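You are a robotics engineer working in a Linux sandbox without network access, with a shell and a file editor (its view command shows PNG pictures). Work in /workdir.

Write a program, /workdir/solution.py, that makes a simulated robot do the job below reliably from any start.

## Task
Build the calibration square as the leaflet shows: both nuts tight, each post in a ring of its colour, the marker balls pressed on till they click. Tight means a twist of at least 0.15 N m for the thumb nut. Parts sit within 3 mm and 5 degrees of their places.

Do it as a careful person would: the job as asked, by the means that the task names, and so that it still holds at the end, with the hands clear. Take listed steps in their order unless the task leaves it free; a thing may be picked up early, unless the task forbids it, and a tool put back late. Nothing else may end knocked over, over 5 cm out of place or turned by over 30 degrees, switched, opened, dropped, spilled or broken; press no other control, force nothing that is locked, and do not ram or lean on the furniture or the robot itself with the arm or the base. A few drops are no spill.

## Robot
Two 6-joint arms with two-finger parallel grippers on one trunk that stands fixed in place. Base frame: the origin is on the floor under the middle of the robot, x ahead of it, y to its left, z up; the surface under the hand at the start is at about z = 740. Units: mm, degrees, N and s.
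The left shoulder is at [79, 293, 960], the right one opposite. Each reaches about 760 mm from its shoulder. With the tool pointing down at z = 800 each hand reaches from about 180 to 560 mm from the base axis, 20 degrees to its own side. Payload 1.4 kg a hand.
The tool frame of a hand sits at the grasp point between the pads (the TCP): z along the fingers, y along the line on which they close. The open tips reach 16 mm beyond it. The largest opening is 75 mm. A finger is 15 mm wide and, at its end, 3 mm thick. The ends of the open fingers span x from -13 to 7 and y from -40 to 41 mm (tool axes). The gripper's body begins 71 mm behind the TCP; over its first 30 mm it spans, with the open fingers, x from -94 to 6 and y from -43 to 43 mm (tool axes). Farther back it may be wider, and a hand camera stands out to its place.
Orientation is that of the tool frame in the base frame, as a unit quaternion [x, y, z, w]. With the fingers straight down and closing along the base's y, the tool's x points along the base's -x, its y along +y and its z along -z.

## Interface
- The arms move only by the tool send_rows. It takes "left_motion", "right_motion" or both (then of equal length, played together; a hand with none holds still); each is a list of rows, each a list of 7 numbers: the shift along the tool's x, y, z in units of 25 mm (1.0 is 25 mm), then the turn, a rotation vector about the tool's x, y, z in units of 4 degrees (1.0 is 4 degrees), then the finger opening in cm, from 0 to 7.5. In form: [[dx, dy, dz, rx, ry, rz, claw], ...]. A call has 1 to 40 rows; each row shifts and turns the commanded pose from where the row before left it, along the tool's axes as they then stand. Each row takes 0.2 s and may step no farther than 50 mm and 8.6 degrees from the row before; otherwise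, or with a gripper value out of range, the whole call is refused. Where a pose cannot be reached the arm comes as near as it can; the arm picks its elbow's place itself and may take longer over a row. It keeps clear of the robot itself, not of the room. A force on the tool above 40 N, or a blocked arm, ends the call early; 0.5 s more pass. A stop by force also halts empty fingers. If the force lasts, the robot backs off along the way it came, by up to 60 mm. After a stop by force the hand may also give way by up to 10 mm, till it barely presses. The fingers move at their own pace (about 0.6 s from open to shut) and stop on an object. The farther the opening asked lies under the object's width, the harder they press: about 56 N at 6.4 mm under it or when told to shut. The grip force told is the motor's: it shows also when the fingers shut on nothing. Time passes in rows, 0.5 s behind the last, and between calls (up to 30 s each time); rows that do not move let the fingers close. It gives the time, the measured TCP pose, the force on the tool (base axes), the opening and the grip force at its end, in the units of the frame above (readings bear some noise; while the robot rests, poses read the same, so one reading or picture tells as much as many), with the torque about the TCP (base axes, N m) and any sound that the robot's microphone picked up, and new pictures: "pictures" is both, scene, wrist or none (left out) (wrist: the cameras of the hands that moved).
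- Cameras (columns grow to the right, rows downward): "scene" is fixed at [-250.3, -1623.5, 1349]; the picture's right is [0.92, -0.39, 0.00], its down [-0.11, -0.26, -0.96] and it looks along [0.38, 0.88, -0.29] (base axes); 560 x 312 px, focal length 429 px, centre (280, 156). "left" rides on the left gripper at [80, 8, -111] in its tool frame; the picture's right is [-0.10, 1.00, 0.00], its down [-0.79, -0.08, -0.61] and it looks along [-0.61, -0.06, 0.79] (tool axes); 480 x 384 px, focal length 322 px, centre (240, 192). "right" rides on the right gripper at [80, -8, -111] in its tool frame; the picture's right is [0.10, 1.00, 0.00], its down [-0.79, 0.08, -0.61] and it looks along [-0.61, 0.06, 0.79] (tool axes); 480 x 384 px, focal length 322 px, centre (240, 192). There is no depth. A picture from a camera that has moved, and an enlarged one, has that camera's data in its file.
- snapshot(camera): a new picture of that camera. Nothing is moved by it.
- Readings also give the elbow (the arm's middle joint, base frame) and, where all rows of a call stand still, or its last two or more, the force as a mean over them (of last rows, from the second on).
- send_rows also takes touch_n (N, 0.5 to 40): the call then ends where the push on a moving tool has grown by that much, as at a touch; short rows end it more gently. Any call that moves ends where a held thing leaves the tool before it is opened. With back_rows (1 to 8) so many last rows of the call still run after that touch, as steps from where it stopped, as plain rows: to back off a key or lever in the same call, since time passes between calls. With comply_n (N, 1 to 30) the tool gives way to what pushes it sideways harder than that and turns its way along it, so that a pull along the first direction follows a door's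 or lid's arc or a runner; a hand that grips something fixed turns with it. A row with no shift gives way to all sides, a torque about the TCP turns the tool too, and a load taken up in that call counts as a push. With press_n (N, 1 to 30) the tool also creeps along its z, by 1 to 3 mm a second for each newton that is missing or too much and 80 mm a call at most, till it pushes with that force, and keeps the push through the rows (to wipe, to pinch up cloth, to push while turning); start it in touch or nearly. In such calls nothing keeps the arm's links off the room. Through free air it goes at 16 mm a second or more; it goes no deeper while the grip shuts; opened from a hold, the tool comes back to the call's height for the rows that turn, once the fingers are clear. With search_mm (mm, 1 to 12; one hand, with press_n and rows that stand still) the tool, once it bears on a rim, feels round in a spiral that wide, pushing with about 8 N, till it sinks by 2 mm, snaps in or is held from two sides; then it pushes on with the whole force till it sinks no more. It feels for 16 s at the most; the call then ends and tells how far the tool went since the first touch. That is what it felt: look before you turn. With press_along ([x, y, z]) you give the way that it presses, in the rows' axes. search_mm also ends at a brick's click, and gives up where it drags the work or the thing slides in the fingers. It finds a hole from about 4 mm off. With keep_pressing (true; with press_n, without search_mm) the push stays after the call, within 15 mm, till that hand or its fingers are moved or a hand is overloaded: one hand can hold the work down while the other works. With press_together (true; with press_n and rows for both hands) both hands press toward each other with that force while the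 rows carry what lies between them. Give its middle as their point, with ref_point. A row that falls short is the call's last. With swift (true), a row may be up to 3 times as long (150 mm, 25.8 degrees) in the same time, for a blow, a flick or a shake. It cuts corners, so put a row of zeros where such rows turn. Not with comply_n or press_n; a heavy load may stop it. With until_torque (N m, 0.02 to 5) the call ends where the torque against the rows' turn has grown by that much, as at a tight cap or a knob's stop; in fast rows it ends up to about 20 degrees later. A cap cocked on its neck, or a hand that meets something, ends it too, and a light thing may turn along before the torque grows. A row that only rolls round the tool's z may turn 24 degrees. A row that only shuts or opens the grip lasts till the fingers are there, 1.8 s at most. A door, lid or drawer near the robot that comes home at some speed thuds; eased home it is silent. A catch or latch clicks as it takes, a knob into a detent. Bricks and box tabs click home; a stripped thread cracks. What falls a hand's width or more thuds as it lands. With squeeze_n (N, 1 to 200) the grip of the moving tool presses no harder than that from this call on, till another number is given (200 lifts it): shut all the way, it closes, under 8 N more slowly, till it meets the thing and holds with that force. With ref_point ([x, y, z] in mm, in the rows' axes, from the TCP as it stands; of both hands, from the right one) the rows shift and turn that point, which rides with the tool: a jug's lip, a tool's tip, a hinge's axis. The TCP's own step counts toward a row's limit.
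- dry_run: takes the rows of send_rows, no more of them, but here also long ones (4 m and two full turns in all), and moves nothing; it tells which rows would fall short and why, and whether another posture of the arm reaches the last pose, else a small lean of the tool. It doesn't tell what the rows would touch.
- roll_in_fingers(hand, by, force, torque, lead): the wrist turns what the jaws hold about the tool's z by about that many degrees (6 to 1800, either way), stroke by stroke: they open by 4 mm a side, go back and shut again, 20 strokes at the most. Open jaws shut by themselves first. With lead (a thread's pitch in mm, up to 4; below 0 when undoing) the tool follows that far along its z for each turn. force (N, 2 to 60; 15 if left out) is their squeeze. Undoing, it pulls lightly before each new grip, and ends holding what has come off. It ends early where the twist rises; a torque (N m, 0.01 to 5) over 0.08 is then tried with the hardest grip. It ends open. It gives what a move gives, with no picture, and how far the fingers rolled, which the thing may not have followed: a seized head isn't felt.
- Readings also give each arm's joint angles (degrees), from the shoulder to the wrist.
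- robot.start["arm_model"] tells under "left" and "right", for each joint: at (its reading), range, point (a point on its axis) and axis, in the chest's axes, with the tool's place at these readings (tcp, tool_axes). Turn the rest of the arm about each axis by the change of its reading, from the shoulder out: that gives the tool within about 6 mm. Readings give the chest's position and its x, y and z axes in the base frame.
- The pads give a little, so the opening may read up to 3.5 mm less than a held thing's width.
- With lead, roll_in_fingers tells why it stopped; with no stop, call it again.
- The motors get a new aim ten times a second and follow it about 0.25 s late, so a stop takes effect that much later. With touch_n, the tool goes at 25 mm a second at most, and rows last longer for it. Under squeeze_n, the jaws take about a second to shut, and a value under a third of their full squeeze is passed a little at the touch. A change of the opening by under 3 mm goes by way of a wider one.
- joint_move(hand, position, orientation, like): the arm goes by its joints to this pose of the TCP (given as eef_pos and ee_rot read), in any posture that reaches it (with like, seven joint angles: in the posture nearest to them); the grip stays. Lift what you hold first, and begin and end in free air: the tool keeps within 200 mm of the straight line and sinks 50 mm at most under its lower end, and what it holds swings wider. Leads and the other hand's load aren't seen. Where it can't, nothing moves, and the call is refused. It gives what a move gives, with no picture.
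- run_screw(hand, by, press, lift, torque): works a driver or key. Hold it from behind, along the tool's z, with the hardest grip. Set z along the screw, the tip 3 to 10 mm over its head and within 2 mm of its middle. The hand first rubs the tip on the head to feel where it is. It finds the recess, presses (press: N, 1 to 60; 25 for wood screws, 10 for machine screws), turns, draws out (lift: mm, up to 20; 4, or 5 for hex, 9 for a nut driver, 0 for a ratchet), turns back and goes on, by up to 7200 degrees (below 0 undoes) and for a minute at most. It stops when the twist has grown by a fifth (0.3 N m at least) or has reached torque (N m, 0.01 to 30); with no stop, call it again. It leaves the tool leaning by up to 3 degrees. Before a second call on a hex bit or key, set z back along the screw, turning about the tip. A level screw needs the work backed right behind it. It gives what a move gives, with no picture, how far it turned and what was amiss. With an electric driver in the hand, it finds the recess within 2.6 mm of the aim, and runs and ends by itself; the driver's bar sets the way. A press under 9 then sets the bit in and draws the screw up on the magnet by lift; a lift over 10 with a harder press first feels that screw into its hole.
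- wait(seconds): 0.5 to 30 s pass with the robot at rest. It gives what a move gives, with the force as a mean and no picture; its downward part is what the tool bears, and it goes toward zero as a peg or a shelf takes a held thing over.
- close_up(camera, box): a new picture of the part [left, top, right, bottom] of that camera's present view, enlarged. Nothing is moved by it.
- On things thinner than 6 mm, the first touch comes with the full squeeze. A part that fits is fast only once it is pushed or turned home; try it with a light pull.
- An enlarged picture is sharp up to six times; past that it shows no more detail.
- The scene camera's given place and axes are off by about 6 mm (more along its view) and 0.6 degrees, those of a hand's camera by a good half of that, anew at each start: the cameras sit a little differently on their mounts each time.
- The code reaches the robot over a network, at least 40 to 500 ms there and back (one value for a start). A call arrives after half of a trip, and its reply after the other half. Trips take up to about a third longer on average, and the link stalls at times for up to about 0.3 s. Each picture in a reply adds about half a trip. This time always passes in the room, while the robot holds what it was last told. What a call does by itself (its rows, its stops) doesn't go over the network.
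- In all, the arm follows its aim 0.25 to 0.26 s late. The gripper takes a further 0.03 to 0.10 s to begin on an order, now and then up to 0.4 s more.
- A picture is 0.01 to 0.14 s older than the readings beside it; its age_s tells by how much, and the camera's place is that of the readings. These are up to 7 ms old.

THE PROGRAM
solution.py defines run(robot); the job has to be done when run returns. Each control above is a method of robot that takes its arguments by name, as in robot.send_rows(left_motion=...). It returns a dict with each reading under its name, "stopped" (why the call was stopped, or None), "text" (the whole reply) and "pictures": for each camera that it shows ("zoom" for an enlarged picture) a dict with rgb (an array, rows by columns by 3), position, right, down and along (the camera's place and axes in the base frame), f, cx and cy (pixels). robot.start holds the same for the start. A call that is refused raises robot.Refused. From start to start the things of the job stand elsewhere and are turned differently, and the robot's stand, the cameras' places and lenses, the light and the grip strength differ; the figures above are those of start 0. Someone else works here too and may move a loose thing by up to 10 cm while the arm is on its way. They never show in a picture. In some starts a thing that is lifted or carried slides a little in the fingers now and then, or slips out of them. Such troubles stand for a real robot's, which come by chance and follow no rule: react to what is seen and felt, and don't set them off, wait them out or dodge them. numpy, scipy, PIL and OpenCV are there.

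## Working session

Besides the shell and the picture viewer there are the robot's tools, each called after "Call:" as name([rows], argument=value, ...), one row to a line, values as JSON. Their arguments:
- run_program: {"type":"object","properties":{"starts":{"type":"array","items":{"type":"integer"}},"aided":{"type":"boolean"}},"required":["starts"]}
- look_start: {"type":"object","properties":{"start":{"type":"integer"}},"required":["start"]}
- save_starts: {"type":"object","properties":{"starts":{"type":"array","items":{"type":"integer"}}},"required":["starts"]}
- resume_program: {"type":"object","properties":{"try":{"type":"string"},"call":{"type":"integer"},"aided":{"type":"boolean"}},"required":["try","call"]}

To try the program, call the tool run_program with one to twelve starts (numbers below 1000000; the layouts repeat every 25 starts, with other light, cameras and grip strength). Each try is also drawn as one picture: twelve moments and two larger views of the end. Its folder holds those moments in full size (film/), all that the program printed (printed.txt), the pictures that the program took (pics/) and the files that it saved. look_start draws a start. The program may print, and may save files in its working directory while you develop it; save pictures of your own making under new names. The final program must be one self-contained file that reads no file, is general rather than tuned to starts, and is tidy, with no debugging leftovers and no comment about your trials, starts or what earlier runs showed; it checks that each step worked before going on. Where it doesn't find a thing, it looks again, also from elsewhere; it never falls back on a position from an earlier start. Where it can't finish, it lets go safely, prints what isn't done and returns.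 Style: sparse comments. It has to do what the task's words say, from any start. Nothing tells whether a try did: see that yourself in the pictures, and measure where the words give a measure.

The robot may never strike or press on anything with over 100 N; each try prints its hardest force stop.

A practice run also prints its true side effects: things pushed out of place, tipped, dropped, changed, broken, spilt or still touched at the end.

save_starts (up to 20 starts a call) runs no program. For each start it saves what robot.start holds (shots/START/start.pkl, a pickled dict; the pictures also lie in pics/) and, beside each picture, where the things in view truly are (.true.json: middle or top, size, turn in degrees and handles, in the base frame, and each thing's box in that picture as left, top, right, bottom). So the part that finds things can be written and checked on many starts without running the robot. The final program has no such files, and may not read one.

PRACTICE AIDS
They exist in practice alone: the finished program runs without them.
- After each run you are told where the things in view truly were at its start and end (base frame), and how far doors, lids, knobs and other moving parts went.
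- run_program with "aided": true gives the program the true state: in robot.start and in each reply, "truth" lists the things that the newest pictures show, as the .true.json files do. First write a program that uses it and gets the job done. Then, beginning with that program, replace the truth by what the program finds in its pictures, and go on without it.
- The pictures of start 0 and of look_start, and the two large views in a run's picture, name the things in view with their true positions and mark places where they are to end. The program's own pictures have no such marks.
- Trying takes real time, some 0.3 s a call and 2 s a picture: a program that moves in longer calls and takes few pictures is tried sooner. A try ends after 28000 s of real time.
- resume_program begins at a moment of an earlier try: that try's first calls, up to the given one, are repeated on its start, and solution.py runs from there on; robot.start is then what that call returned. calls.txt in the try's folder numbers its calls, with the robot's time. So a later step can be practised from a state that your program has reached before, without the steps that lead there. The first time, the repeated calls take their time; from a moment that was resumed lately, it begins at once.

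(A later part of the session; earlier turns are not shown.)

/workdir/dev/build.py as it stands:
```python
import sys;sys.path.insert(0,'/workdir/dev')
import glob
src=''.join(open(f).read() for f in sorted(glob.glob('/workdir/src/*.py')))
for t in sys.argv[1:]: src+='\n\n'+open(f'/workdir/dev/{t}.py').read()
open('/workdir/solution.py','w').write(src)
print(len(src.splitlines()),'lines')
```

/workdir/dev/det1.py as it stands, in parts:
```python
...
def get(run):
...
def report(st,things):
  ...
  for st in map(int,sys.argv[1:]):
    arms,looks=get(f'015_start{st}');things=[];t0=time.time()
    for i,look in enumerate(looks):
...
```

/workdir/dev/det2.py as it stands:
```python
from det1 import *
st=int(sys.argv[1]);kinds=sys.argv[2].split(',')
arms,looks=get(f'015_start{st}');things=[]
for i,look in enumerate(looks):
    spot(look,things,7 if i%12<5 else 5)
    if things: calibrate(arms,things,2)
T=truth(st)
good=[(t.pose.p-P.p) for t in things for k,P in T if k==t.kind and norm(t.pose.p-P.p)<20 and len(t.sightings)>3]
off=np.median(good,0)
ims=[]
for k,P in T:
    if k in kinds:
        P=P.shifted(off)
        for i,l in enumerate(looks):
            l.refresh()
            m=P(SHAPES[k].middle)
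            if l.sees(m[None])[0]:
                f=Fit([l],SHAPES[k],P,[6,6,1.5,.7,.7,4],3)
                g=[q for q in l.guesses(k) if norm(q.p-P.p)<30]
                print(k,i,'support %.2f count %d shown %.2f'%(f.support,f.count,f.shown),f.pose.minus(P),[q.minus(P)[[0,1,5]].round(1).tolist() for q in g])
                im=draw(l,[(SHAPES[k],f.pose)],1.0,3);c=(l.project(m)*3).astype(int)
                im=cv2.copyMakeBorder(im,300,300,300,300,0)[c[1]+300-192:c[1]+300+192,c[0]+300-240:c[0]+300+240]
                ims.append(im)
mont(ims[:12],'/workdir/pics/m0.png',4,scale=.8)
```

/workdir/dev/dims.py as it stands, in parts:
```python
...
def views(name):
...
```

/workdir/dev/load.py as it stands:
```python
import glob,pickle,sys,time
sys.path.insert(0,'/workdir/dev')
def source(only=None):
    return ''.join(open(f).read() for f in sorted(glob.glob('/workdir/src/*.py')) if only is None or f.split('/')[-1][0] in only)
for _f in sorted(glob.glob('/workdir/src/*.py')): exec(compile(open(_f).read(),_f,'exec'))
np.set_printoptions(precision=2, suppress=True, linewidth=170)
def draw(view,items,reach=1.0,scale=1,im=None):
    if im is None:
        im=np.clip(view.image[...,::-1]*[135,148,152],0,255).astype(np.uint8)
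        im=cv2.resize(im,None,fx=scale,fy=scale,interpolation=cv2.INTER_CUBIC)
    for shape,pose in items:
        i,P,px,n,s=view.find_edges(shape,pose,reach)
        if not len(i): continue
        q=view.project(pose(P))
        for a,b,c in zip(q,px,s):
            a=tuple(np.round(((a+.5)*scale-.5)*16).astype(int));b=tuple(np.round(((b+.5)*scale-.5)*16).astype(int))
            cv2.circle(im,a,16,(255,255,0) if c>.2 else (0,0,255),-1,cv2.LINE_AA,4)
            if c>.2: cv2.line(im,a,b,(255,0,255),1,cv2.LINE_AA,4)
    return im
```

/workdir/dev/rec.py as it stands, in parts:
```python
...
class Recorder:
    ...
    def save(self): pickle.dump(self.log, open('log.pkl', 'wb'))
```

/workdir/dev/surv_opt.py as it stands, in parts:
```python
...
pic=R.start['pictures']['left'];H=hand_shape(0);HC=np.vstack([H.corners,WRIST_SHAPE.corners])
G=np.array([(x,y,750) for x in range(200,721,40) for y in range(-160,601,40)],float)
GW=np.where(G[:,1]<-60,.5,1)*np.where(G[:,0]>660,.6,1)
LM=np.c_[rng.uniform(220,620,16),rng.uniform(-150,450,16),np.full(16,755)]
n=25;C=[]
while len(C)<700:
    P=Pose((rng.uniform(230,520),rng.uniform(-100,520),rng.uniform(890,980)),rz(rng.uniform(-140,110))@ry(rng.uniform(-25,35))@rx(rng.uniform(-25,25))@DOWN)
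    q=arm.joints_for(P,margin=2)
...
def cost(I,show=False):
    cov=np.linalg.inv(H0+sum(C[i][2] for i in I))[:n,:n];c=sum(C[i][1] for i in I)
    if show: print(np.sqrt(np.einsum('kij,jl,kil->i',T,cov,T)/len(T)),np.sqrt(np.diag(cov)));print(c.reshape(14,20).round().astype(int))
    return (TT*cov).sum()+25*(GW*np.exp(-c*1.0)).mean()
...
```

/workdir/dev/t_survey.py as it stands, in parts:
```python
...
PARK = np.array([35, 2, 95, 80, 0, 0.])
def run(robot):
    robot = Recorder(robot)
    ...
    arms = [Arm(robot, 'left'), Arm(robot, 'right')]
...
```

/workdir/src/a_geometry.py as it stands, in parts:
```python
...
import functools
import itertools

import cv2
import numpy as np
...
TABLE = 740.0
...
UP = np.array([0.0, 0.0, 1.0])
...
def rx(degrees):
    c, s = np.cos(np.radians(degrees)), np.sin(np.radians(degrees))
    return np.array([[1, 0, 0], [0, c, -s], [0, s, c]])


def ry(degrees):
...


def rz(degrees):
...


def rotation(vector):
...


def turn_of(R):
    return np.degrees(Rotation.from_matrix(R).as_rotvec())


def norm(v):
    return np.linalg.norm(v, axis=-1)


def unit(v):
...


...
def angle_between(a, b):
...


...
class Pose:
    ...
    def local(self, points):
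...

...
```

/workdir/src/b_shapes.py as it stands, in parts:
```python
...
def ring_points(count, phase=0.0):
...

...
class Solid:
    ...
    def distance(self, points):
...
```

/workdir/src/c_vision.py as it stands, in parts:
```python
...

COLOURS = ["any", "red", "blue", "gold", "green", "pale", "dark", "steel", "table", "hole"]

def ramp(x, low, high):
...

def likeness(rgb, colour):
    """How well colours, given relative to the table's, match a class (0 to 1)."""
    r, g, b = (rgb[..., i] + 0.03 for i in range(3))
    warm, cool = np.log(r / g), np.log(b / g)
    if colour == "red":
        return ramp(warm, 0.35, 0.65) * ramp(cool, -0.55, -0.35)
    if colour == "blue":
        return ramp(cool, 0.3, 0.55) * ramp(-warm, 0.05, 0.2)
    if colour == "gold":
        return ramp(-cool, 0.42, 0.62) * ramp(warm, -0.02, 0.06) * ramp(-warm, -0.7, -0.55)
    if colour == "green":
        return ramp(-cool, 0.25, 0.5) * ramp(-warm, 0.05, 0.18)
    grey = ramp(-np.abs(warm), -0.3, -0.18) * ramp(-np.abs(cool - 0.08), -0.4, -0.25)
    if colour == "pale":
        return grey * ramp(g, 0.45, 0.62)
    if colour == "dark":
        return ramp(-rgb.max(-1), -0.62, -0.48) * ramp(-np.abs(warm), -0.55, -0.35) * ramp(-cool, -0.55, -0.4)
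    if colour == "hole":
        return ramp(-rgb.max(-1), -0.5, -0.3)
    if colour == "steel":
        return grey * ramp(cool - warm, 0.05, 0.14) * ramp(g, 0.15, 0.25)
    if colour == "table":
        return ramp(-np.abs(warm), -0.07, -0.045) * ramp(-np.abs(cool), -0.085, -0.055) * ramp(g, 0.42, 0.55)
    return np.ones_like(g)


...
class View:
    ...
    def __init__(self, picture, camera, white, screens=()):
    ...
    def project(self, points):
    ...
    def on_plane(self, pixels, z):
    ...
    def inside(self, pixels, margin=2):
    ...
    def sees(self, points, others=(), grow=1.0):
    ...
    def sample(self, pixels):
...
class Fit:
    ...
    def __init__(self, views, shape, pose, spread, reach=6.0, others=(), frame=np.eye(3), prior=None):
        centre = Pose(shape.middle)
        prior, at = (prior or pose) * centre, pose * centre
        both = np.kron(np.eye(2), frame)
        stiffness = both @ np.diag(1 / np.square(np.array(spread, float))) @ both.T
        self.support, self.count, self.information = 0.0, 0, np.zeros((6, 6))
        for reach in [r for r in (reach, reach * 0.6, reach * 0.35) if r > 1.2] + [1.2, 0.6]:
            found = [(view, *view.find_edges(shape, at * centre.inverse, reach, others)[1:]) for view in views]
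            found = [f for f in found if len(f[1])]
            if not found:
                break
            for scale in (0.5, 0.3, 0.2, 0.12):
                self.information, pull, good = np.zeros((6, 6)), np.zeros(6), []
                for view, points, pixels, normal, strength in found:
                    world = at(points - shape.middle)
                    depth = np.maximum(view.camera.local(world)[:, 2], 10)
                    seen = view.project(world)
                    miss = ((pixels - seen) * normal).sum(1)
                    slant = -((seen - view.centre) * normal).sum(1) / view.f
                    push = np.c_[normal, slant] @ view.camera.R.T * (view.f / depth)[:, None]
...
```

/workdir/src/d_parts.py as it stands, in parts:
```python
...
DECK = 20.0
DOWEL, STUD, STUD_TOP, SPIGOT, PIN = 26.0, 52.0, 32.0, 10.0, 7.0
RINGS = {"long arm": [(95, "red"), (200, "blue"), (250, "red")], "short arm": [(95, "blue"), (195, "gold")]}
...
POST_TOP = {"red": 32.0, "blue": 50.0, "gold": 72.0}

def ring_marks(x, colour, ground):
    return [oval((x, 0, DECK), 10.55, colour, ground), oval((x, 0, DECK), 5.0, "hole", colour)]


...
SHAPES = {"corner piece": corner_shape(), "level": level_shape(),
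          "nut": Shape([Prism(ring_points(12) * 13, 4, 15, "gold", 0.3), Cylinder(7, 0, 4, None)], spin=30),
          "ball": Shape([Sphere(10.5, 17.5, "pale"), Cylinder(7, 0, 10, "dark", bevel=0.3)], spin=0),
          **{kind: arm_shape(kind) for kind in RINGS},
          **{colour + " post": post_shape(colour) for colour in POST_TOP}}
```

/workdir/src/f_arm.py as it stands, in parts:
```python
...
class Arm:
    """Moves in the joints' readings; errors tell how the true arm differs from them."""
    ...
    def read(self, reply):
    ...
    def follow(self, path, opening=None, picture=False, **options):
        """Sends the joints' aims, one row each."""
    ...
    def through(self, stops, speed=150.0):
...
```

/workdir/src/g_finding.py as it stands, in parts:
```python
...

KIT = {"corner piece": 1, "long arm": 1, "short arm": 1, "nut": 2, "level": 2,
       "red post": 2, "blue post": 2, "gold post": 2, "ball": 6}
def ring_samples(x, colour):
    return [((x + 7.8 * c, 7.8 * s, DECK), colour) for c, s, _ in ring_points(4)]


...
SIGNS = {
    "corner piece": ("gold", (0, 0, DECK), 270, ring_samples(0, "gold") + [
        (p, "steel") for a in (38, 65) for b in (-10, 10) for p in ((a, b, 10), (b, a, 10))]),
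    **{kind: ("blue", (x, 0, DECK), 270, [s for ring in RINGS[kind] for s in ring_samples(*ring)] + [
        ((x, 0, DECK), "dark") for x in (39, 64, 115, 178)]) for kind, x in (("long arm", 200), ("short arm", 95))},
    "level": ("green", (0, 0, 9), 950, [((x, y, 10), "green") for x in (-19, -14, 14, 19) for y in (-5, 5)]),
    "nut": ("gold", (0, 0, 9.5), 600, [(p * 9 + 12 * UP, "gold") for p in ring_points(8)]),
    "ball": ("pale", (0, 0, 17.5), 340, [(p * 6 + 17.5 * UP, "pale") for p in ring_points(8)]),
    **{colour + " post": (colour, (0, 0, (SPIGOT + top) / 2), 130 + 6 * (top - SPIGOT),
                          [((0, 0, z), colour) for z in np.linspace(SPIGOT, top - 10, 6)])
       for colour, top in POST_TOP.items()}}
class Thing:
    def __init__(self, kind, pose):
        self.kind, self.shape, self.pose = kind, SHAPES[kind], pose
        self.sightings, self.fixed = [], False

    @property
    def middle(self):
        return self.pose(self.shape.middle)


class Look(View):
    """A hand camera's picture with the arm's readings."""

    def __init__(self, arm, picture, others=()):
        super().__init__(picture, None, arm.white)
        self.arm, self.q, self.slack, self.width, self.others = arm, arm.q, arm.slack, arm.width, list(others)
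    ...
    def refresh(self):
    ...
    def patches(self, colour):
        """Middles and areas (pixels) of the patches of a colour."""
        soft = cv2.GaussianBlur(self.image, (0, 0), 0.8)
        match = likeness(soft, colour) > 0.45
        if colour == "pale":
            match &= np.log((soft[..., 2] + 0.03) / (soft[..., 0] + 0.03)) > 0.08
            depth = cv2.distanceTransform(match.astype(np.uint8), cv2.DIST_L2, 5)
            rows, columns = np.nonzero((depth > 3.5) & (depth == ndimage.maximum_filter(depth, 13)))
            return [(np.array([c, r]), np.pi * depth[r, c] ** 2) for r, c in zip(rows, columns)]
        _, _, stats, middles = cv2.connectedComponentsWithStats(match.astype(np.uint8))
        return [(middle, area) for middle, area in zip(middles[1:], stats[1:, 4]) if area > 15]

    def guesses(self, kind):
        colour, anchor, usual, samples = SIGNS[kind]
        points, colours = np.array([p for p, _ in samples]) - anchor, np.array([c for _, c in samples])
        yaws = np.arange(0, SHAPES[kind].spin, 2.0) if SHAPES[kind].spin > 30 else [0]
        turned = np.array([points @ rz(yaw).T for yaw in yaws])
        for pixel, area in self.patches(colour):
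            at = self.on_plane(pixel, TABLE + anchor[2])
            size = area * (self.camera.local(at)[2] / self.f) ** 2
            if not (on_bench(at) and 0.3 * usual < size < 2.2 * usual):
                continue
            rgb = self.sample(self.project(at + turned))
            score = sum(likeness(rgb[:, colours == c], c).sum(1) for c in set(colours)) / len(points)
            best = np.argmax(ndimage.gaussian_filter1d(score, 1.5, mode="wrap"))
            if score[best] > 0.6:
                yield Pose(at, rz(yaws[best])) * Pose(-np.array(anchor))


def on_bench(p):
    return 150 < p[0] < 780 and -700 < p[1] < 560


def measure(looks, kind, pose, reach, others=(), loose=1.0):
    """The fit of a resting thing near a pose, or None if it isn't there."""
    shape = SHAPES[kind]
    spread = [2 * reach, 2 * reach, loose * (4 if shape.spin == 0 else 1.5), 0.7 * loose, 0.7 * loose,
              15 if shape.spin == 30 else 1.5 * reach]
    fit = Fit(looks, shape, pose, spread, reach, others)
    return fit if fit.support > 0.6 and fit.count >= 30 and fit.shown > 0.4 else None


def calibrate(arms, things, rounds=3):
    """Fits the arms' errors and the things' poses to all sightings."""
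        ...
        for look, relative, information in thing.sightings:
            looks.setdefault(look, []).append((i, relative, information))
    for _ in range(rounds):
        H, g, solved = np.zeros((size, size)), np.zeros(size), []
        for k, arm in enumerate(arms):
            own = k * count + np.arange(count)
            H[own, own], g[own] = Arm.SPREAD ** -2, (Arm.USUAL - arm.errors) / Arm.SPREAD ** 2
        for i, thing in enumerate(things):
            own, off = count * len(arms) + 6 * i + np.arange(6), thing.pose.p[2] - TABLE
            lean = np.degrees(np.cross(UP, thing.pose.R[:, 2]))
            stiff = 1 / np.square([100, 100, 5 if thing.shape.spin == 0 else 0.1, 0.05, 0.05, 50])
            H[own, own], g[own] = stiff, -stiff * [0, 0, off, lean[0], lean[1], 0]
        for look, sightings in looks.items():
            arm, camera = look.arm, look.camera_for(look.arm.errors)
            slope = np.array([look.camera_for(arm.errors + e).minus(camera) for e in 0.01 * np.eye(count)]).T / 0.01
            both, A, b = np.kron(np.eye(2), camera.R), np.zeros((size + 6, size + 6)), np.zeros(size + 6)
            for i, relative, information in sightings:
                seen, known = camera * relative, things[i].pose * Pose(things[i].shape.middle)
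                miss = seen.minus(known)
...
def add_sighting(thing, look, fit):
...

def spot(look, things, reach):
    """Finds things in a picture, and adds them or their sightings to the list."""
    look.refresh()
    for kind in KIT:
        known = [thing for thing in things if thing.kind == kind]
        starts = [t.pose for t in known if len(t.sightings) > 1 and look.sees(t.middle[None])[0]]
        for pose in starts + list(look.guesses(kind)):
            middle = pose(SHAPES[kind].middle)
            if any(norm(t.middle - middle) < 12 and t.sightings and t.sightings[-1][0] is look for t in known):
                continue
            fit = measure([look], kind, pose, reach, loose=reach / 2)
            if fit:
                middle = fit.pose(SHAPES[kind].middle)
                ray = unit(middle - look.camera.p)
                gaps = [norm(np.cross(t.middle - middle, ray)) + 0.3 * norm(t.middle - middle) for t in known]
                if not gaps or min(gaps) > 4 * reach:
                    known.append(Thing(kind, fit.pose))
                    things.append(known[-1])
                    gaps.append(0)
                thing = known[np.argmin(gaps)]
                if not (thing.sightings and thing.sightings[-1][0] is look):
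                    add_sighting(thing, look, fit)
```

```bash
cd /workdir/dev && export OMP_NUM_THREADS=1 && sed -e 's/range(-160,601,40)/range(-200,481,40)/; s/range(200,721,40)/range(220,781,40)/; s/reshape(14,20)/reshape(15,18)/; s/rng.uniform(-150,450,16)/rng.uniform(-200,350,16)/; s/rng.uniform(-100,520)/rng.uniform(-100,430)/; s/G\[:,0\]>660/G[:,0]>700/' surv_opt.py > surv_optL.py && sed -e 's/range(-160,601,40)/range(-120,641,40)/; s/range(200,721,40)/range(220,781,40)/; s/reshape(14,20)/reshape(15,20)/; s/rng.uniform(-150,450,16)/rng.uniform(-50,450,16)/; s/G\[:,0\]>660/G[:,0]>700/; s/G\[:,1\]<-60,.5/(G[:,1]<-20)|(G[:,1]>560),.5/' surv_opt.py > surv_optR.py && (python surv_optL.py > /tmp/a.txt & python surv_optR.py > /tmp/b.txt; wait; cat /tmp/a.txt /tmp/b.txt)
```

```text
[0.44 0.41 1.04 0.08 0.08] [ 0.3   0.34  0.28  0.26  0.07  0.3   0.01  0.19  0.25  0.21  0.18  0.12 10.82  5.84  1.86  0.1   0.16  0.01  0.52  0.75  0.91  0.08  0.09  0.3   0.04]
[[1 1 1 1 1 1 2 2 2 2 2 1 2 2 2 2 1 1]
 [1 1 2 2 2 2 2 2 2 2 1 1 2 2 2 2 1 1]
 [1 1 2 3 3 3 2 2 2 2 2 3 4 2 3 2 2 1]
 [1 1 3 3 3 4 4 4 3 3 3 3 3 2 3 3 2 1]
 [1 2 3 3 3 4 4 4 5 4 4 3 3 2 3 2 2 2]
 [1 2 2 3 3 4 3 3 3 3 3 2 3 3 3 2 2 2]
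 [1 2 1 1 3 4 4 3 3 3 3 3 4 3 3 3 2 2]
 [1 0 2 2 3 3 2 4 3 4 3 3 3 3 4 2 2 1]
 [1 1 1 2 2 3 2 2 3 3 3 3 3 3 3 2 2 2]
 [1 1 1 2 3 3 3 2 2 3 4 3 3 3 4 3 2 2]
 [1 1 2 2 2 2 3 2 2 3 3 4 3 2 3 3 2 2]
 [1 1 1 1 2 3 3 3 2 3 3 2 3 3 3 2 2 2]
 [0 1 1 1 1 1 2 2 2 2 2 2 3 3 3 2 1 1]
 [0 1 1 1 1 1 1 1 1 1 1 2 2 2 1 1 1 1]
 [0 0 0 0 1 1 1 1 0 0 1 1 1 1 1 1 1 1]]
5.1436463464179445
[[0, 2, 118, 66, -10, 40], [14, 28, 86, 60, 24, 68], [-4, 26, 88, 50, -32, 86], [-40, 40, 64, 60, -2, 60], [-40, 50, 52, 80, -18, 14], [-6, 18, 102, 38, 8, -24], [-28, 48, 68, 78, 38, -32], [-52, 38, 68, 78, -4, -94], [-20, 30, 88, 42, 20, -94], [6, 12, 122, 32, 38, -82], [10, 22, 88, 60, 24, -94], [30, 40, 78, 80, 24, -58]]
[[273. 356. 925.]
 [454. 367. 905.]
 [499. 394. 966.]
 [459.  22. 923.]
 [423.  75. 909.]
 [446. 219. 906.]
 [339.  17. 904.]
 [293. -49. 913.]
 [469.  48. 923.]
 [400. 199. 916.]
 [479. 266. 972.]
 [410. 386. 906.]]
[0.45 0.43 1.14 0.1  0.08] [ 0.3   0.33  0.26  0.24  0.07  0.3   0.01  0.18  0.25  0.21  0.2   0.12 10.82  5.84  1.76  0.08  0.16  0.01  0.51  0.76  0.97  0.08  0.1   0.3   0.04]
[[1 1 1 1 1 1 2 1 1 1 1 1 2 2 2 2 2 2 1 1]
 [1 1 1 2 2 2 2 2 2 1 1 2 2 2 2 2 2 2 1 1]
 [1 1 2 2 2 2 3 3 3 3 2 3 2 3 2 3 2 2 1 1]
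 [1 2 2 2 2 3 4 3 3 3 2 3 2 3 2 2 3 3 1 1]
 [1 1 1 2 3 3 3 4 4 3 1 2 3 3 3 2 2 3 3 1]
 [1 2 2 3 3 3 3 3 3 3 2 2 3 3 3 2 2 3 2 1]
 [1 2 3 3 2 3 3 3 3 2 2 3 3 2 3 2 2 2 2 1]
 [1 2 3 3 2 3 3 3 3 2 3 3 3 3 3 2 2 2 2 2]
 [2 2 2 2 2 2 2 2 3 3 2 2 2 2 3 1 2 2 2 1]
 [2 2 2 2 3 3 3 2 2 3 3 2 2 2 2 3 2 2 2 1]
 [1 1 1 1 3 2 2 2 3 3 3 3 2 1 3 3 3 2 1 1]
 [0 1 1 2 3 3 2 2 3 1 3 3 2 1 2 3 2 2 1 0]
 [0 1 1 2 2 2 2 2 2 1 1 2 2 2 1 1 1 1 1 0]
 [0 1 1 2 2 1 1 1 1 1 1 1 1 1 1 1 1 1 1 0]
 [0 0 0 0 1 1 1 1 1 1 1 1 0 1 1 1 1 1 1 0]]
5.530285179251802
[[22, 40, 64, 82, 16, -66], [14, 16, 118, 42, 40, -70], [4, 16, 102, 38, 8, -78], [-40, 46, 56, 72, -12, -92], [-16, 36, 86, 74, 28, -36], [-34, 40, 64, 58, -10, 6], [-36, -2, 112, 54, -10, 26], [-16, 26, 92, 44, 4, 74], [8, 26, 90, 44, -28, 98], [18, 0, 132, 22, -30, 106], [24, 10, 106, 54, -14, 92], [26, 26, 88, 72, 16, 100]]
[[462. 372. 941.]
 [390. 241. 911.]
 [484. 264. 935.]
 [428. -19. 904.]
 [342. 115. 902.]
 [469.  64. 921.]
 [319. 170. 960.]
 [492. 208. 900.]
 [494. 477. 956.]
 [344. 517. 931.]
 [347. 517. 944.]
 [389. 456. 907.]]
```

```bash
cd /workdir && python - <<'EOF'
p='/workdir/src/c_vision.py';s=open(p).read()
s=s.replace('''COLOURS = ["any", "red", "blue", "gold", "green", "pale", "dark", "steel", "table", "hole"]''','''COLOURS = ["any", "red", "blue", "gold", "gilt", "green", "pale", "dark", "steel", "hole"]''')
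s=s.replace('''    if colour == "gold":
        return ramp(-cool, 0.42, 0.62) * ramp(warm, -0.02, 0.06) * ramp(-warm, -0.7, -0.55)
''','''    if colour in ("gold", "gilt"):
        sheen = 0.17 if colour == "gilt" else 0.0
        return ramp(sheen - cool, 0.42, 0.62) * ramp(warm, -0.02, 0.06) * ramp(-warm, -0.7, -0.55)
''')
s=s.replace('''    if colour == "table":
        return ramp(-np.abs(warm), -0.07, -0.045) * ramp(-np.abs(cool), -0.085, -0.055) * ramp(g, 0.42, 0.55)
''','')
open(p,'w').write(s)
p='/workdir/src/d_parts.py';s=open(p).read()
s=s.replace('''def ring_marks(x, colour, ground):
''','''def ring_marks(x, colour, ground):
    colour = colour.replace("gold", "gilt")
''')
s+='''
# The ways a part can lie on the bench, upright first.
RESTS = {**{kind: [Pose()] for kind in SHAPES},
         "ball": [Pose(), Pose(10.5 * UP, ry(78)) * Pose(-17.5 * UP)],
         **{colour + " post": [Pose(), Pose(6.5 * UP, ry(90))] for colour in POST_TOP}}
'''
open(p,'w').write(s)

p='/workdir/src/g_finding.py';s=open(p).read()
s=s.replace('''    return [((x + 7.8 * c, 7.8 * s, DECK), colour) for c, s, _ in ring_points(4)]''','''    return [((x + 7.8 * c, 7.8 * s, DECK), colour.replace("gold", "gilt")) for c, s, _ in ring_points(4)]''')
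s=s.replace('''"corner piece": ("gold", (0, 0, DECK), 270''','''"corner piece": ("gilt", (0, 0, DECK), 270''')
s=s.replace('''[(p * 6 + 17.5 * UP, "pale") for p in ring_points(8)]),''','''[(p * 6 + 17.5 * UP, "pale") for p in ring_points(8)] + [(3 * UP, "dark")]),''')
s=s.replace('''[((0, 0, z), colour) for z in np.linspace(SPIGOT, top - 10, 6)])''','''[((0, 0, z), colour) for z in np.linspace(SPIGOT + 3, top - 3, 6)])''')
s=s.replace('''    def __init__(self, kind, pose):
        self.kind, self.shape, self.pose = kind, SHAPES[kind], pose
        self.sightings, self.fixed = [], False
''','''    def __init__(self, kind, pose):
        self.kind, self.shape, self.pose = kind, SHAPES[kind], pose
        self.sightings = []

    @property
    def rest(self):
        return max(RESTS[self.kind], key=lambda rest: rest.R[2, 2] * self.pose.R[2, 2] + norm(rest.R[2, :2])
                   * norm(self.pose.R[2, :2]) if self.shape.spin <= 30 else rest.R[2] @ self.pose.R[2])

    @property
    def floor(self):
        """The height of what it rests on."""
        return self.middle[2] - self.rest(self.shape.middle)[2]
''')
a=s.index('    def guesses(self, kind):');b=s.index('def on_bench')
s=s[:a]+'''    def guesses(self, kind):
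        """For each patch that may belong to this kind, the likely resting poses."""
        colour, anchor, usual, samples = SIGNS[kind]
        shape, colours = SHAPES[kind], np.array([c for _, c in samples])
        for pixel, area in self.patches(colour):
            poses = []
            for rest in RESTS[kind]:
                at = self.on_plane(pixel, TABLE + rest(anchor)[2])
                if not (on_bench(at) and 0.3 < area * (self.camera.local(at)[2] / self.f) ** 2 / usual < 2.4):
                    continue
                yaws = np.arange(0, 360, 2.0) if shape.spin > 30 or 10 < rest.lean < 170 else [0]
                points = rest([p for p, _ in samples]) - rest(anchor)
                rgb = self.sample(self.project(at + np.array([points @ rz(yaw).T for yaw in yaws])))
                score = sum(likeness(rgb[:, colours == c], c).sum(1) for c in set(colours)) / len(points)
                best = np.argmax(ndimage.gaussian_filter1d(score, 3, mode="wrap"))
                if score[best] > 0.6:
                    ends = (0, 180) if "post" in kind and rest.lean > 10 else (0,)
                    poses += [Pose(at, rz(yaws[best] + end)) * Pose(-rest(anchor)) * rest for end in ends]
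            yield poses


'''+s[b:]
s=s.replace('''    spread = [2 * reach, 2 * reach, loose * (4 if shape.spin == 0 else 1.5), 0.7 * loose, 0.7 * loose,
              15 if shape.spin == 30 else 1.5 * reach]''','''    spread = [2 * reach, 2 * reach, loose * (4 if shape.spin == 0 else 1.5), 0.7 * loose, 0.7 * loose,
              15 if shape.spin <= 30 else 1.5 * reach]''')
s=s.replace('''            own, off = count * len(arms) + 6 * i + np.arange(6), thing.pose.p[2] - TABLE
            lean = np.degrees(np.cross(UP, thing.pose.R[:, 2]))
''','''            own, off = count * len(arms) + 6 * i + np.arange(6), thing.floor - TABLE
            lean = np.degrees(np.cross(UP, thing.pose.R @ thing.rest.R[2]))
''')
a=s.index('def spot(')
s=s[:a]+'''def spot(look, things, reach, kinds=KIT):
    """Finds things in a picture, and adds them or their sightings to the list."""
    look.refresh()
    for kind in kinds:
        shape, known, seen = SHAPES[kind], [thing for thing in things if thing.kind == kind], []
        for poses in [[t.pose] for t in known if look.sees(t.middle[None])[0]] + list(look.guesses(kind)):
            if not poses or any(norm(look.project(poses[0](shape.middle)) - pixel) < 12 for pixel in seen):
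                continue
            best = None
            for pose in poses:
                fit = measure([look], kind, pose, reach, loose=reach / 2)
                if fit and (best is None or fit.support > best.support + 0.03):
                    best = fit
                if best and best.support > 0.9 and best.pose.lean < 10:
                    break
            if best:
                found = Thing(kind, best.pose)
                seen.append(look.project(found.middle))
                ray = unit(found.middle - look.camera.p)
                gaps = [norm(np.cross(t.middle - found.middle, ray)) + 0.3 * norm(t.middle - found.middle)
                        + 0.5 * angle_between(t.pose.R[:, 2], found.pose.R[:, 2]) for t in known]
                if not gaps or min(gaps) > 4 * reach:
                    known.append(found)
                    things.append(found)
                    gaps.append(0)
                thing = known[np.argmin(gaps)]
                if not (thing.sightings and thing.sightings[-1][0] is look):
                    add_sighting(thing, look, best)


def overlap(a, b):
    return min(solid.distance(a.pose.local(b.middle)) for solid in a.shape.solids) < 5


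def weed(things, spare=0):
    """Keeps the most often seen things of each kind."""
    kept = []
    for thing in sorted(things, key=lambda t: -len(t.sightings) - 1.5 * (t.kind in (*RINGS, "corner piece"))):
        if (thing.sightings and -4 < thing.floor - TABLE < 24 and not any(overlap(k, thing) for k in kept)
                and sum(k.kind == thing.kind for k in kept) < KIT[thing.kind] + spare):
            kept.append(thing)
    return kept


def find_things(arms, looks):
    """Finds the parts in the pictures, and the arms' errors along with them."""
    things = []
    for i, look in enumerate(looks):
        spot(look, things, 7 if sum(other.arm is look.arm for other in looks[:i]) < 5 else 5)
        calibrate(arms, things, 2)
        things = weed(things, 3)
    for spare in (1, 0):
        for thing in things:
            thing.sightings = []
        for look in looks:
            spot(look, things, 3)
        calibrate(arms, things)
        things = weed(things, spare)
    return things
'''
open(p,'w').write(s)
EOF
cd dev && export OMP_NUM_THREADS=1 && cat > det3.py <<'EOF'
from det1 import *
for st in map(int,sys.argv[1:]):
    arms,looks=get(f'015_start{st}');t0=time.time()
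    things=find_things(arms,looks);print(st,time.time()-t0);report(st,things)
    print([(t.kind,t.pose.p.round().tolist(),round(t.pose.lean)) for t in things if t.pose.lean>5])
EOF
(python det3.py 0 1 4 > /tmp/a.txt 2>&1 & python det3.py 6 13 17 > /tmp/b.txt 2>&1; wait; cat /tmp/a.txt /tmp/b.txt | tr -d '\n' | sed 's/    / /g; s/\]\([0-9]\)/]\n\1/g')
```

```text
0 47.59834170341492 off [3.   2.5  0.12] rms [0.37 0.4  0.51] corner piece 1 [(5,)] long arm 1 [(6,)] short arm 1 [(8,)] nut 2 [(9,), (6,)] level 2 [(8,), (7,)] red post 2 [(7,), (6,)] blue post 2 [(6,), (5, 522, -285, 748)] gold post 2 [(5,), (5,)] ball 6 [(9, 338, -133, 740), (9,), (6,), (5,), (5, 557, -510, 740), (5,)][]
1 28.497408866882324 off [ 5.14 -0.43  0.11] rms [0.35 0.59 0.83] corner piece 1 [(5,)] long arm 1 [(6,)] short arm 1 [(9,)] nut 2 [(7,), (5,)] level 2 [(8,), (3,)] red post 2 [(6,), (5,)] blue post 2 [(6,), (1, 484, -694, 747)] gold post 2 [(5,), (5,)] ball 6 [(12, 403, -23, 740), (8,), (6,), (6, 262, -84, 740), (6,), (6, 378, -303, 740)][('blue post', [484.0, -694.0, 747.0], 90)]
4 32.20485997200012 off [0.53 1.15 0.44] rms [2.66 2.73 3.41] corner piece 1 [(12,)] long arm 1 [(6,)] short arm 1 [(5,)] nut 2 [(5,), (4,)] level 2 [(7,), (6,)] red post 2 [(6,), (6, 647, -376, 741)] blue post 2 [(6,), (4,)] gold post 2 [(6,), (4,)] ball 6 [(11,), (8,), (8, 406, -134, 740), (7,), (6, 434, -429, 741), (5,)][('ball', [442.0, -225.0, 747.0], 78)]
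6 34.95928692817688 off [-12.52  -0.83   0.3 ] rms [0.58 0.51 0.76] corner piece 1 [(7,)] long arm 1 [(4,)] short arm 1 [(6,)] nut 2 [(9,), (6,)] level 2 [(9,), (6,)] red post 2 [(9,), (6,)] blue post 2 [(7,), (5,)] gold post 2 [(5,), (4,)] ball 6 [(6,), (5, 327, -457, 741), (5, 326, -537, 741), (4,), (4,), (3, 676, -391, 740)][]
13 30.88880205154419 off [ 7.01 -3.84  0.1 ] rms [0.85 0.53 0.82] corner piece 1 [(7,)] long arm 1 [(9,)] short arm 1 [(5,)] nut 2 [(6,), (4,)] level 2 [(10,), (4,)] red post 2 [(8,), (7,)] blue post 2 [(6,), (6, 539, -275, 749)] gold post 2 [(6,), (4,)] ball 6 [(12,), (12,), (7, 323, -238, 741), (7,), (6,), (6, 480, -428, 741)][]
17 28.529507637023926 off [ 3.11 -0.27  0.06] rms [0.54 0.5  0.78] corner piece 1 [(7,)] long arm 1 [(4,)] short arm 1 [(4,)] nut 2 [(7,), (4,)] level 2 [(5,), (4,)] red post 2 [(7,), (5,)] blue post 2 [(10,), (5,)] gold post 2 [(5,), (3,)] ball 6 [(12, 394, -56, 740), (12,), (10,), (6, 552, -24, 740), (6, 451, -278, 748), (5,)][]
```

```bash
cd /workdir/dev && export OMP_NUM_THREADS=1 && (python -m cProfile -s tottime det3.py 1 2>&1 | grep -A16 'Ordered by' | cut -c1-130 > /tmp/a.txt & python det2.py 1 "blue post"; wait; cat /tmp/a.txt)
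```

```text
   Ordered by: internal time

   ncalls  tottime  percall  cumtime  percall filename:lineno(function)
  1203465    3.451    0.000    3.451    0.000 {method 'reduce' of 'numpy.ufunc' objects}
     2868    2.415    0.001   30.638    0.011 c_vision.py:126(__init__)
    11340    2.146    0.000   16.938    0.001 c_vision.py:80(find_edges)
    97276    2.103    0.000    3.435    0.000 b_shapes.py:22(entry)
   177010    1.547    0.000    2.110    0.000 _index_tricks_impl.py:344(__getitem__)
   128546    1.400    0.000    4.634    0.000 numeric.py:1556(cross)
   787078    1.157    0.000    1.811    0.000 numeric.py:1420(normalize_axis_tuple)
   396188    1.082    0.000    1.442    0.000 a_geometry.py:37(rz)
    64315    1.058    0.000    3.933    0.000 a_geometry.py:46(turn_of)
    64317    0.894    0.000    1.794    0.000 numeric.py:2373(isclose)
   385702    0.796    0.000    2.911    0.000 numeric.py:1482(moveaxis)
  1566475    0.755    0.000    0.755    0.000 {built-in method numpy.array}
    58788    0.703    0.000    2.766    0.000 c_vision.py:12(likeness)
    96602    0.637    0.000    0.924    0.000 c_vision.py:53(project)Traceback (most recent call last):
  File "/workdir/dev/det2.py", line 19, in <module>
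    g=[q for q in l.guesses(k) if norm(q.p-P.p)<30]
                                       ^^^
AttributeError: 'list' object has no attribute 'p'
```

```bash
cd /workdir && sed -i 's/np\.cross(/cross(/g' src/*.py && python - <<'EOF'
p='/workdir/src/a_geometry.py';s=open(p).read()
s=s.replace('''    return np.degrees(Rotation.from_matrix(R).as_rotvec())


def norm(v):
    return np.linalg.norm(v, axis=-1)
''','''    return np.degrees(cv2.Rodrigues(np.ascontiguousarray(R))[0].ravel())


def norm(v):
    v = np.asarray(v, float)
    return np.sqrt(np.einsum("...i,...i", v, v))


def cross(a, b):
    return a[..., [1, 2, 0]] * b[..., [2, 0, 1]] - a[..., [2, 0, 1]] * b[..., [1, 2, 0]]
''')
s=s.replace('''    c, s = np.cos(np.radians(degrees)), np.sin(np.radians(degrees))
''','''    c, s = math.cos(math.radians(degrees)), math.sin(math.radians(degrees))
''').replace('import itertools\n','import itertools\nimport math\n')
s=s.replace('''    return rotation(unit(cross(a, b) + 1e-12)''','''    return rotation(unit(cross(a, b) + 1e-12)''')
open(p,'w').write(s)
p='/workdir/src/c_vision.py';s=open(p).read()
s=s.replace('''            if not found:
                break
''','''            if not found or np.concatenate([f[4] > 0.2 for f in found]).mean() < 0.35:
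                self.support, self.count = 0.0, 0
                break
''')
open(p,'w').write(s)
p='/workdir/dev/det2.py';s=open(p).read()
s=s.replace('g=[q for q in l.guesses(k) if','g=[q for qq in l.guesses(k) for q in qq if')
open(p,'w').write(s)
EOF
cd dev; export OMP_NUM_THREADS=1; (python det3.py 1 | head -1 & python det2.py 1 "blue post" | cut -c1-150; wait)
```

```text
blue post 11 support 0.71 count 72 shown 1.00 [-0.39 -0.05 -0.09 -0.   -0.01 -0.  ] []
blue post 17 support 0.87 count 88 shown 1.00 [ 0.03 -1.99  0.16 -0.02  0.    0.  ] []
blue post 21 support 0.92 count 98 shown 1.00 [ 0.08  0.35 -0.08  0.08 -0.63 -0.02] []
blue post 22 support 0.97 count 99 shown 1.00 [ 0.2   0.25  0.14 -0.22  0.23  0.  ] [[4.5, 3.2, 88.0], [-11.1, -1.0, 85.2]]
blue post 11 support 0.72 count 73 shown 1.00 [-0.85 -3.    0.92 -0.02  0.14 -0.  ] []
blue post 12 support 1.00 count 101 shown 1.00 [ 0.12  0.01  0.22  0.03  0.24 -0.  ] [[9.4, -0.0, 88.0], [4.0, 0.4, 66.3]]
blue post 14 support 0.96 count 97 shown 1.00 [-0.23 -0.52  0.15  0.26  0.06  0.  ] [[4.2, -5.1, 88.0], [-8.1, -1.2, 42.1]]
blue post 15 support 0.99 count 105 shown 1.00 [-0.52 -0.25  0.09  0.29  0.3  -0.  ] [[2.1, -3.4, 88.0], [-18.0, 1.8, 48.3]]
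blue post 17 support 0.99 count 100 shown 1.00 [ 0.04 -1.56  0.31  0.   -0.   -0.  ] [[10.1, -23.1, 88.0]]
blue post 23 support 0.98 count 100 shown 1.00 [-0.35  0.78  0.25 -0.12  0.15  0.  ] [[3.8, 8.4, 88.0], [1.4, 4.7, 109.2]]
1 21.56353497505188
```

View /workdir/pics/m0.png

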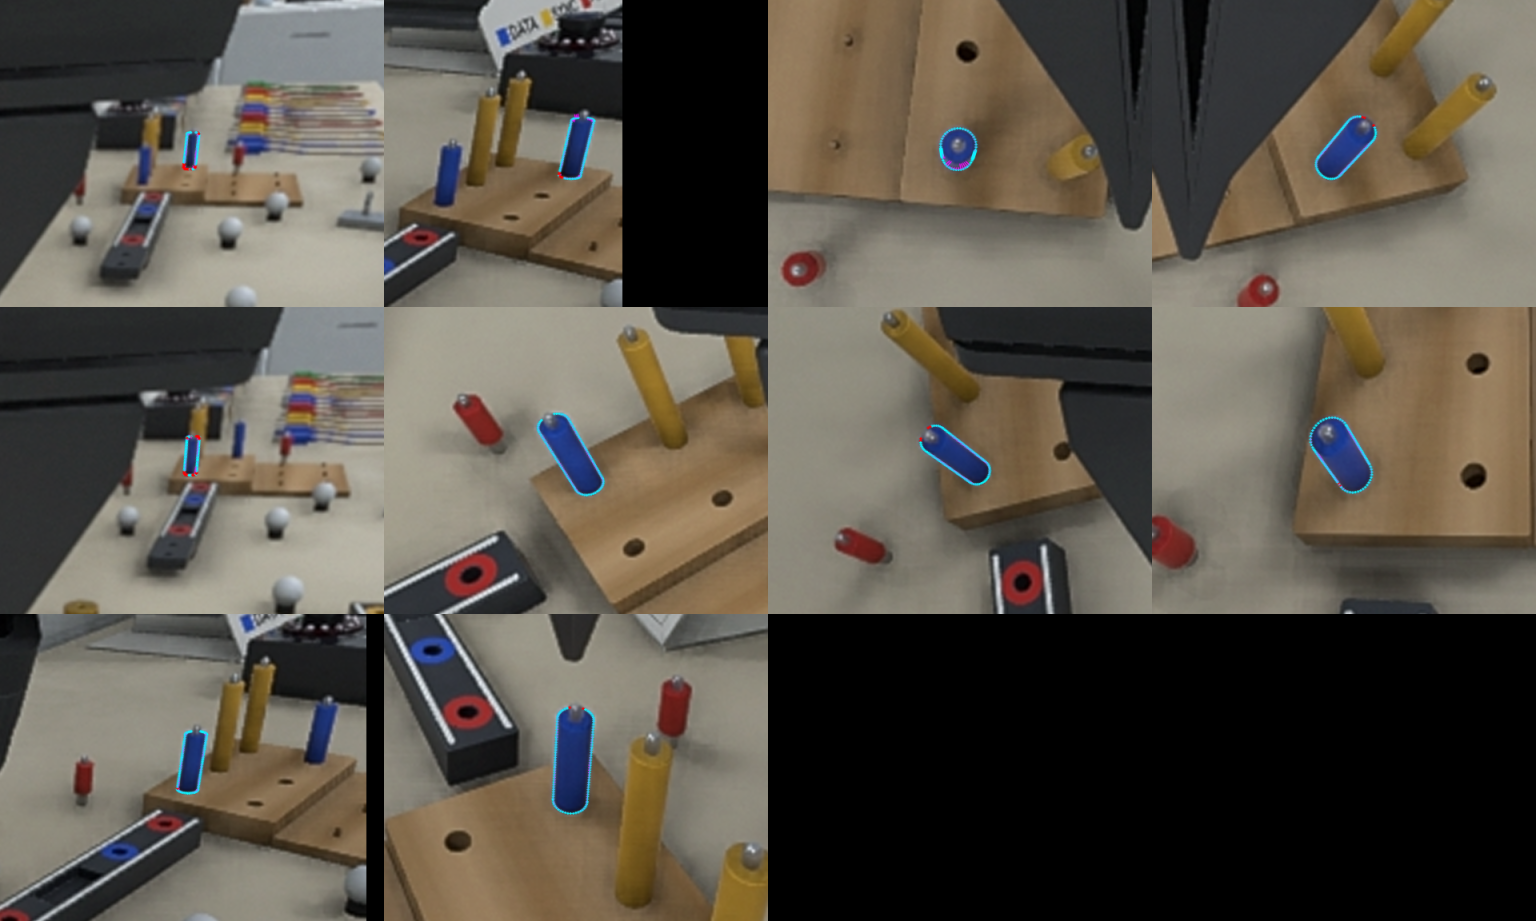

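```bash
cd /workdir && python - <<'EOF'
p='/workdir/src/g_finding.py';s=open(p).read()
s=s.replace('''                at = self.on_plane(pixel, TABLE + rest(anchor)[2])
''','''                height = rest(anchor)[2]
                at = self.on_plane(pixel, TABLE + height)
                if shape.spin == 0 and np.median(tint(self.sample(self.project(
                        at - (height - 8) * UP + 16 * ring_points(12))))) < WOOD:
                    at = self.on_plane(pixel, TABLE + height + HOLDER)
''')
s=s.replace('''KIT = {"corner''','''WOOD, HOLDER = -0.3, 7.5
KIT = {"corner''')
s=s.replace('''            match &= np.log((soft[..., 2] + 0.03) / (soft[..., 0] + 0.03)) > 0.08
''','''            match &= tint(soft) > 0.08
''')
open(p,'w').write(s)
p='/workdir/src/c_vision.py';s=open(p).read()
s=s.replace('''def likeness(rgb, colour):''','''def tint(rgb):
    return np.log((rgb[..., 2] + 0.03) / (rgb[..., 0] + 0.03))


def likeness(rgb, colour):''')
open(p,'w').write(s)
EOF
cat > src/h_bench.py <<'EOF'


# ---------------------------------------------------------------- the bench

CELL = 5.0
GROUND = np.stack(np.meshgrid(np.arange(140, 900, CELL), np.arange(-780, 640, CELL), [TABLE], indexing="ij"), -1)[:, :, 0]
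ROBOT_BODY = np.array([(155, y, z) for y in range(-420, 421, 12) for z in range(755, 876, 20)] + [
    (60 + 60 * x, y0 + 60 * y, z) for x, y, _ in ring_points(24) for y0 in (-300, 300) for z in range(880, 1021, 20)])


@functools.lru_cache(maxsize=None)
def surface(kind):
    points = []
    for solid in SHAPES[kind].solids:
        low, high = solid.corners.min(0), solid.corners.max(0)
        grid = np.array(list(itertools.product(*[np.linspace(a, b, int((b - a) / 7) + 2) for a, b in zip(low, high)])))
        points += [solid.corners, grid[np.abs(solid.distance(grid) + 1.5) < 1.6]]
    return np.vstack(points)


def disc(radius):
    return cv2.getStructuringElement(cv2.MORPH_ELLIPSE, (2 * round(radius / CELL) + 1,) * 2).astype(bool)


def ground_picture(looks):
    """The bench from above: the middle colour of all views."""
    layers = []
    for look in looks:
        look.refresh()
        points = GROUND.reshape(-1, 3)
        seen = (unit(look.camera.p - points)[:, 2] > 0.42) & look.inside(look.project(points))
        seen[seen] = look.sees(points[seen], grow=4)
        rgb = cv2.blur(look.sample(look.project(GROUND)), (2, 2))
        layers.append(np.where(seen.reshape(GROUND.shape[:2])[..., None], np.dstack([tint(rgb), rgb[..., 1]]), np.inf))
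    layers = np.sort(layers, 0)
    count = np.isfinite(layers).sum(0, keepdims=True)
    return np.take_along_axis(layers, np.maximum(count - 1, 0) // 2, 0)[0].transpose(2, 0, 1)


def board_points(blob):
    """A sign that leans back from the blob's near edge."""
    columns = np.flatnonzero(blob.any(0))
    x, y = GROUND[blob.argmax(0)[columns], columns, :2].T
    half = len(y) // 2
    slope = np.clip(np.median((x[-half:] - x[:half]) / (y[-half:] - y[:half])), -0.5, 0.5)
    start = np.median(x - slope * y)
    foot = y[np.abs(x - start - slope * y) < 20]
    lean = rz(-np.degrees(np.arctan(slope))) @ ry(29) @ UP
    return [np.array([start + slope * y - 4, y, TABLE]) + t * lean
            for y in np.arange(foot.min() - 10, foot.max() + 16, 10) for t in range(0, 400, 10)]


class Bench:
    """Where the bench is bare, and what stands on it besides the parts."""

    def __init__(self, looks, things):
        shade, light = ground_picture(looks)
        bare = (np.abs(shade) < 0.06) & (light > 0.5)
        labels, _ = ndimage.label(ndimage.binary_opening(bare, disc(10)))
        cells = np.argwhere(labels == 1 + np.argmax(np.bincount(labels.ravel())[1:]))[:, ::-1].astype(np.int32)
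        self.top = cv2.fillConvexPoly(np.zeros(bare.shape, np.uint8), cv2.convexHull(cells), 1) > 0
        parts = self.covered(things, 15)
        wood = ndimage.binary_opening(self.top & (shade < WOOD), disc(25))
        other = self.top & ~bare & ~parts & ~wood & np.isfinite(shade)
        pale = other & (shade > 0.06) & (shade < 0.25) & (light > 0.8)
        pale = ndimage.binary_opening(ndimage.binary_closing(pale, disc(10)), disc(10))
        bulky = ndimage.binary_opening(other & (light < 0.65) & ~ndimage.binary_dilation(pale, disc(15)), disc(20))
        wood, bulky = ndimage.binary_dilation(wood, disc(5)), ndimage.binary_dilation(bulky, disc(5))
        points = [ROBOT_BODY, GROUND[wood] + 18 * UP] + [GROUND[bulky][::3] + z * UP for z in (25, 50, 75)]
        labels, count = ndimage.label(pale)
        points += [board_points(labels == i) for i in range(1, count + 1)
                   if (labels == i).any(0).sum() * CELL > 60 and (labels == i).sum() > 100]
        self.points = np.vstack(points)
        free = self.top & np.isfinite(shade) & ~wood & ~bulky & ~ndimage.binary_opening(other, np.ones((2, 2)))
        self.room = ndimage.distance_transform_edt(np.pad(free, 1))[1:-1, 1:-1] * CELL

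    @staticmethod
    def cells(points):
        index = np.round((np.asarray(points)[..., :2] - GROUND[0, 0, :2]) / CELL).astype(int)
        return tuple(np.moveaxis(np.clip(index, 0, np.array(GROUND.shape[:2]) - 1), -1, 0))

    def covered(self, things, margin):
        mask = np.zeros(GROUND.shape[:2], bool)
        for thing in things:
            mask[self.cells(thing.pose(surface(thing.kind)))] = True
        return ndimage.binary_dilation(mask, disc(margin))

    def room_among(self, things):
        """For each cell, how far the nearest thing or edge is."""
        return np.minimum(self.room, ndimage.distance_transform_edt(~self.covered(things, 5)) * CELL + 2)

    def cloud(self, things):
        return np.vstack([self.points] + [thing.pose(surface(thing.kind)) for thing in things])
EOF
cat > dev/t_survey2.py <<'EOF'
SURVEY = {"left": [[0, 2, 118, 66, -10, 40], [14, 28, 86, 60, 24, 68], [-4, 26, 88, 50, -32, 86], [-40, 40, 64, 60, -2, 60], [-40, 50, 52, 80, -18, 14], [-6, 18, 102, 38, 8, -24], [-28, 48, 68, 78, 38, -32], [-52, 38, 68, 78, -4, -94], [-20, 30, 88, 42, 20, -94], [6, 12, 122, 32, 38, -82], [10, 22, 88, 60, 24, -94], [30, 40, 78, 80, 24, -58]],
 "right": (np.array([[22, 40, 64, 82, 16, -66], [14, 16, 118, 42, 40, -70], [4, 16, 102, 38, 8, -78], [-40, 46, 56, 72, -12, -92], [-16, 36, 86, 74, 28, -36], [-34, 40, 64, 58, -10, 6], [-36, -2, 112, 54, -10, 26], [-16, 26, 92, 44, 4, 74], [8, 26, 90, 44, -28, 98], [18, 0, 132, 22, -30, 106], [24, 10, 106, 54, -14, 92], [26, 26, 88, 72, 16, 100]]) * [-1, 1, 1, 1, -1, -1]).tolist()}
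PARK = np.array([35, 2, 95, 80, 0, 0.])
def do_survey(robot):
    arms = [Arm(robot, 'left'), Arm(robot, 'right')]; looks = []
    for arm in arms: arm.follow(arm.through([PARK * [arm.sign, 1, 1, 1, 1, 1]], 220), 0)
    for arm in arms:
        for q in np.array(SURVEY[arm.side], float):
            looks.append(Look(arm, arm.follow(arm.through([q], 220) + [q], 0, picture=True)['pictures'][arm.side]))
        arm.follow(arm.through([PARK * [arm.sign, 1, 1, 1, 1, 1]], 220))
    return arms, looks
def run(robot):
    robot = Recorder(robot)
    do_survey(robot)
    robot.save()
EOF
python dev/build.py rec t_survey2; cd dev; export OMP_NUM_THREADS=1; python det3.py 1 | tr -d '\n' | sed 's/    / /g'; cat ../dev/t_survey2.py | head -0; python -c "
exec(open('/workdir/dev/load.py').read());exec(open('/workdir/dev/t_survey2.py').read());print(SURVEY['right'])"
```

```text
1039 lines
1 22.874186754226685 off [ 5.08 -0.6   0.11] rms [0.39 0.6  0.83] corner piece 1 [(5,)] long arm 1 [(6,)] short arm 1 [(9,)] nut 2 [(7,), (5,)] level 2 [(8,), (3,)] red post 2 [(6,), (5,)] blue post 2 [(6,), (1, 484, -694, 747)] gold post 2 [(5,), (5,)] ball 6 [(12, 403, -23, 740), (8,), (6,), (6, 262, -84, 740), (6,), (6, 378, -303, 740)][('blue post', [484.0, -694.0, 747.0], 90)][[-22, 40, 64, 82, -16, 66], [-14, 16, 118, 42, -40, 70], [-4, 16, 102, 38, -8, 78], [40, 46, 56, 72, 12, 92], [16, 36, 86, 74, -28, 36], [34, 40, 64, 58, 10, -6], [36, -2, 112, 54, 10, -26], [16, 26, 92, 44, -4, -74], [-8, 26, 90, 44, 28, -98], [-18, 0, 132, 22, 30, -106], [-24, 10, 106, 54, 14, -92], [-26, 26, 88, 72, -16, -100]]
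```

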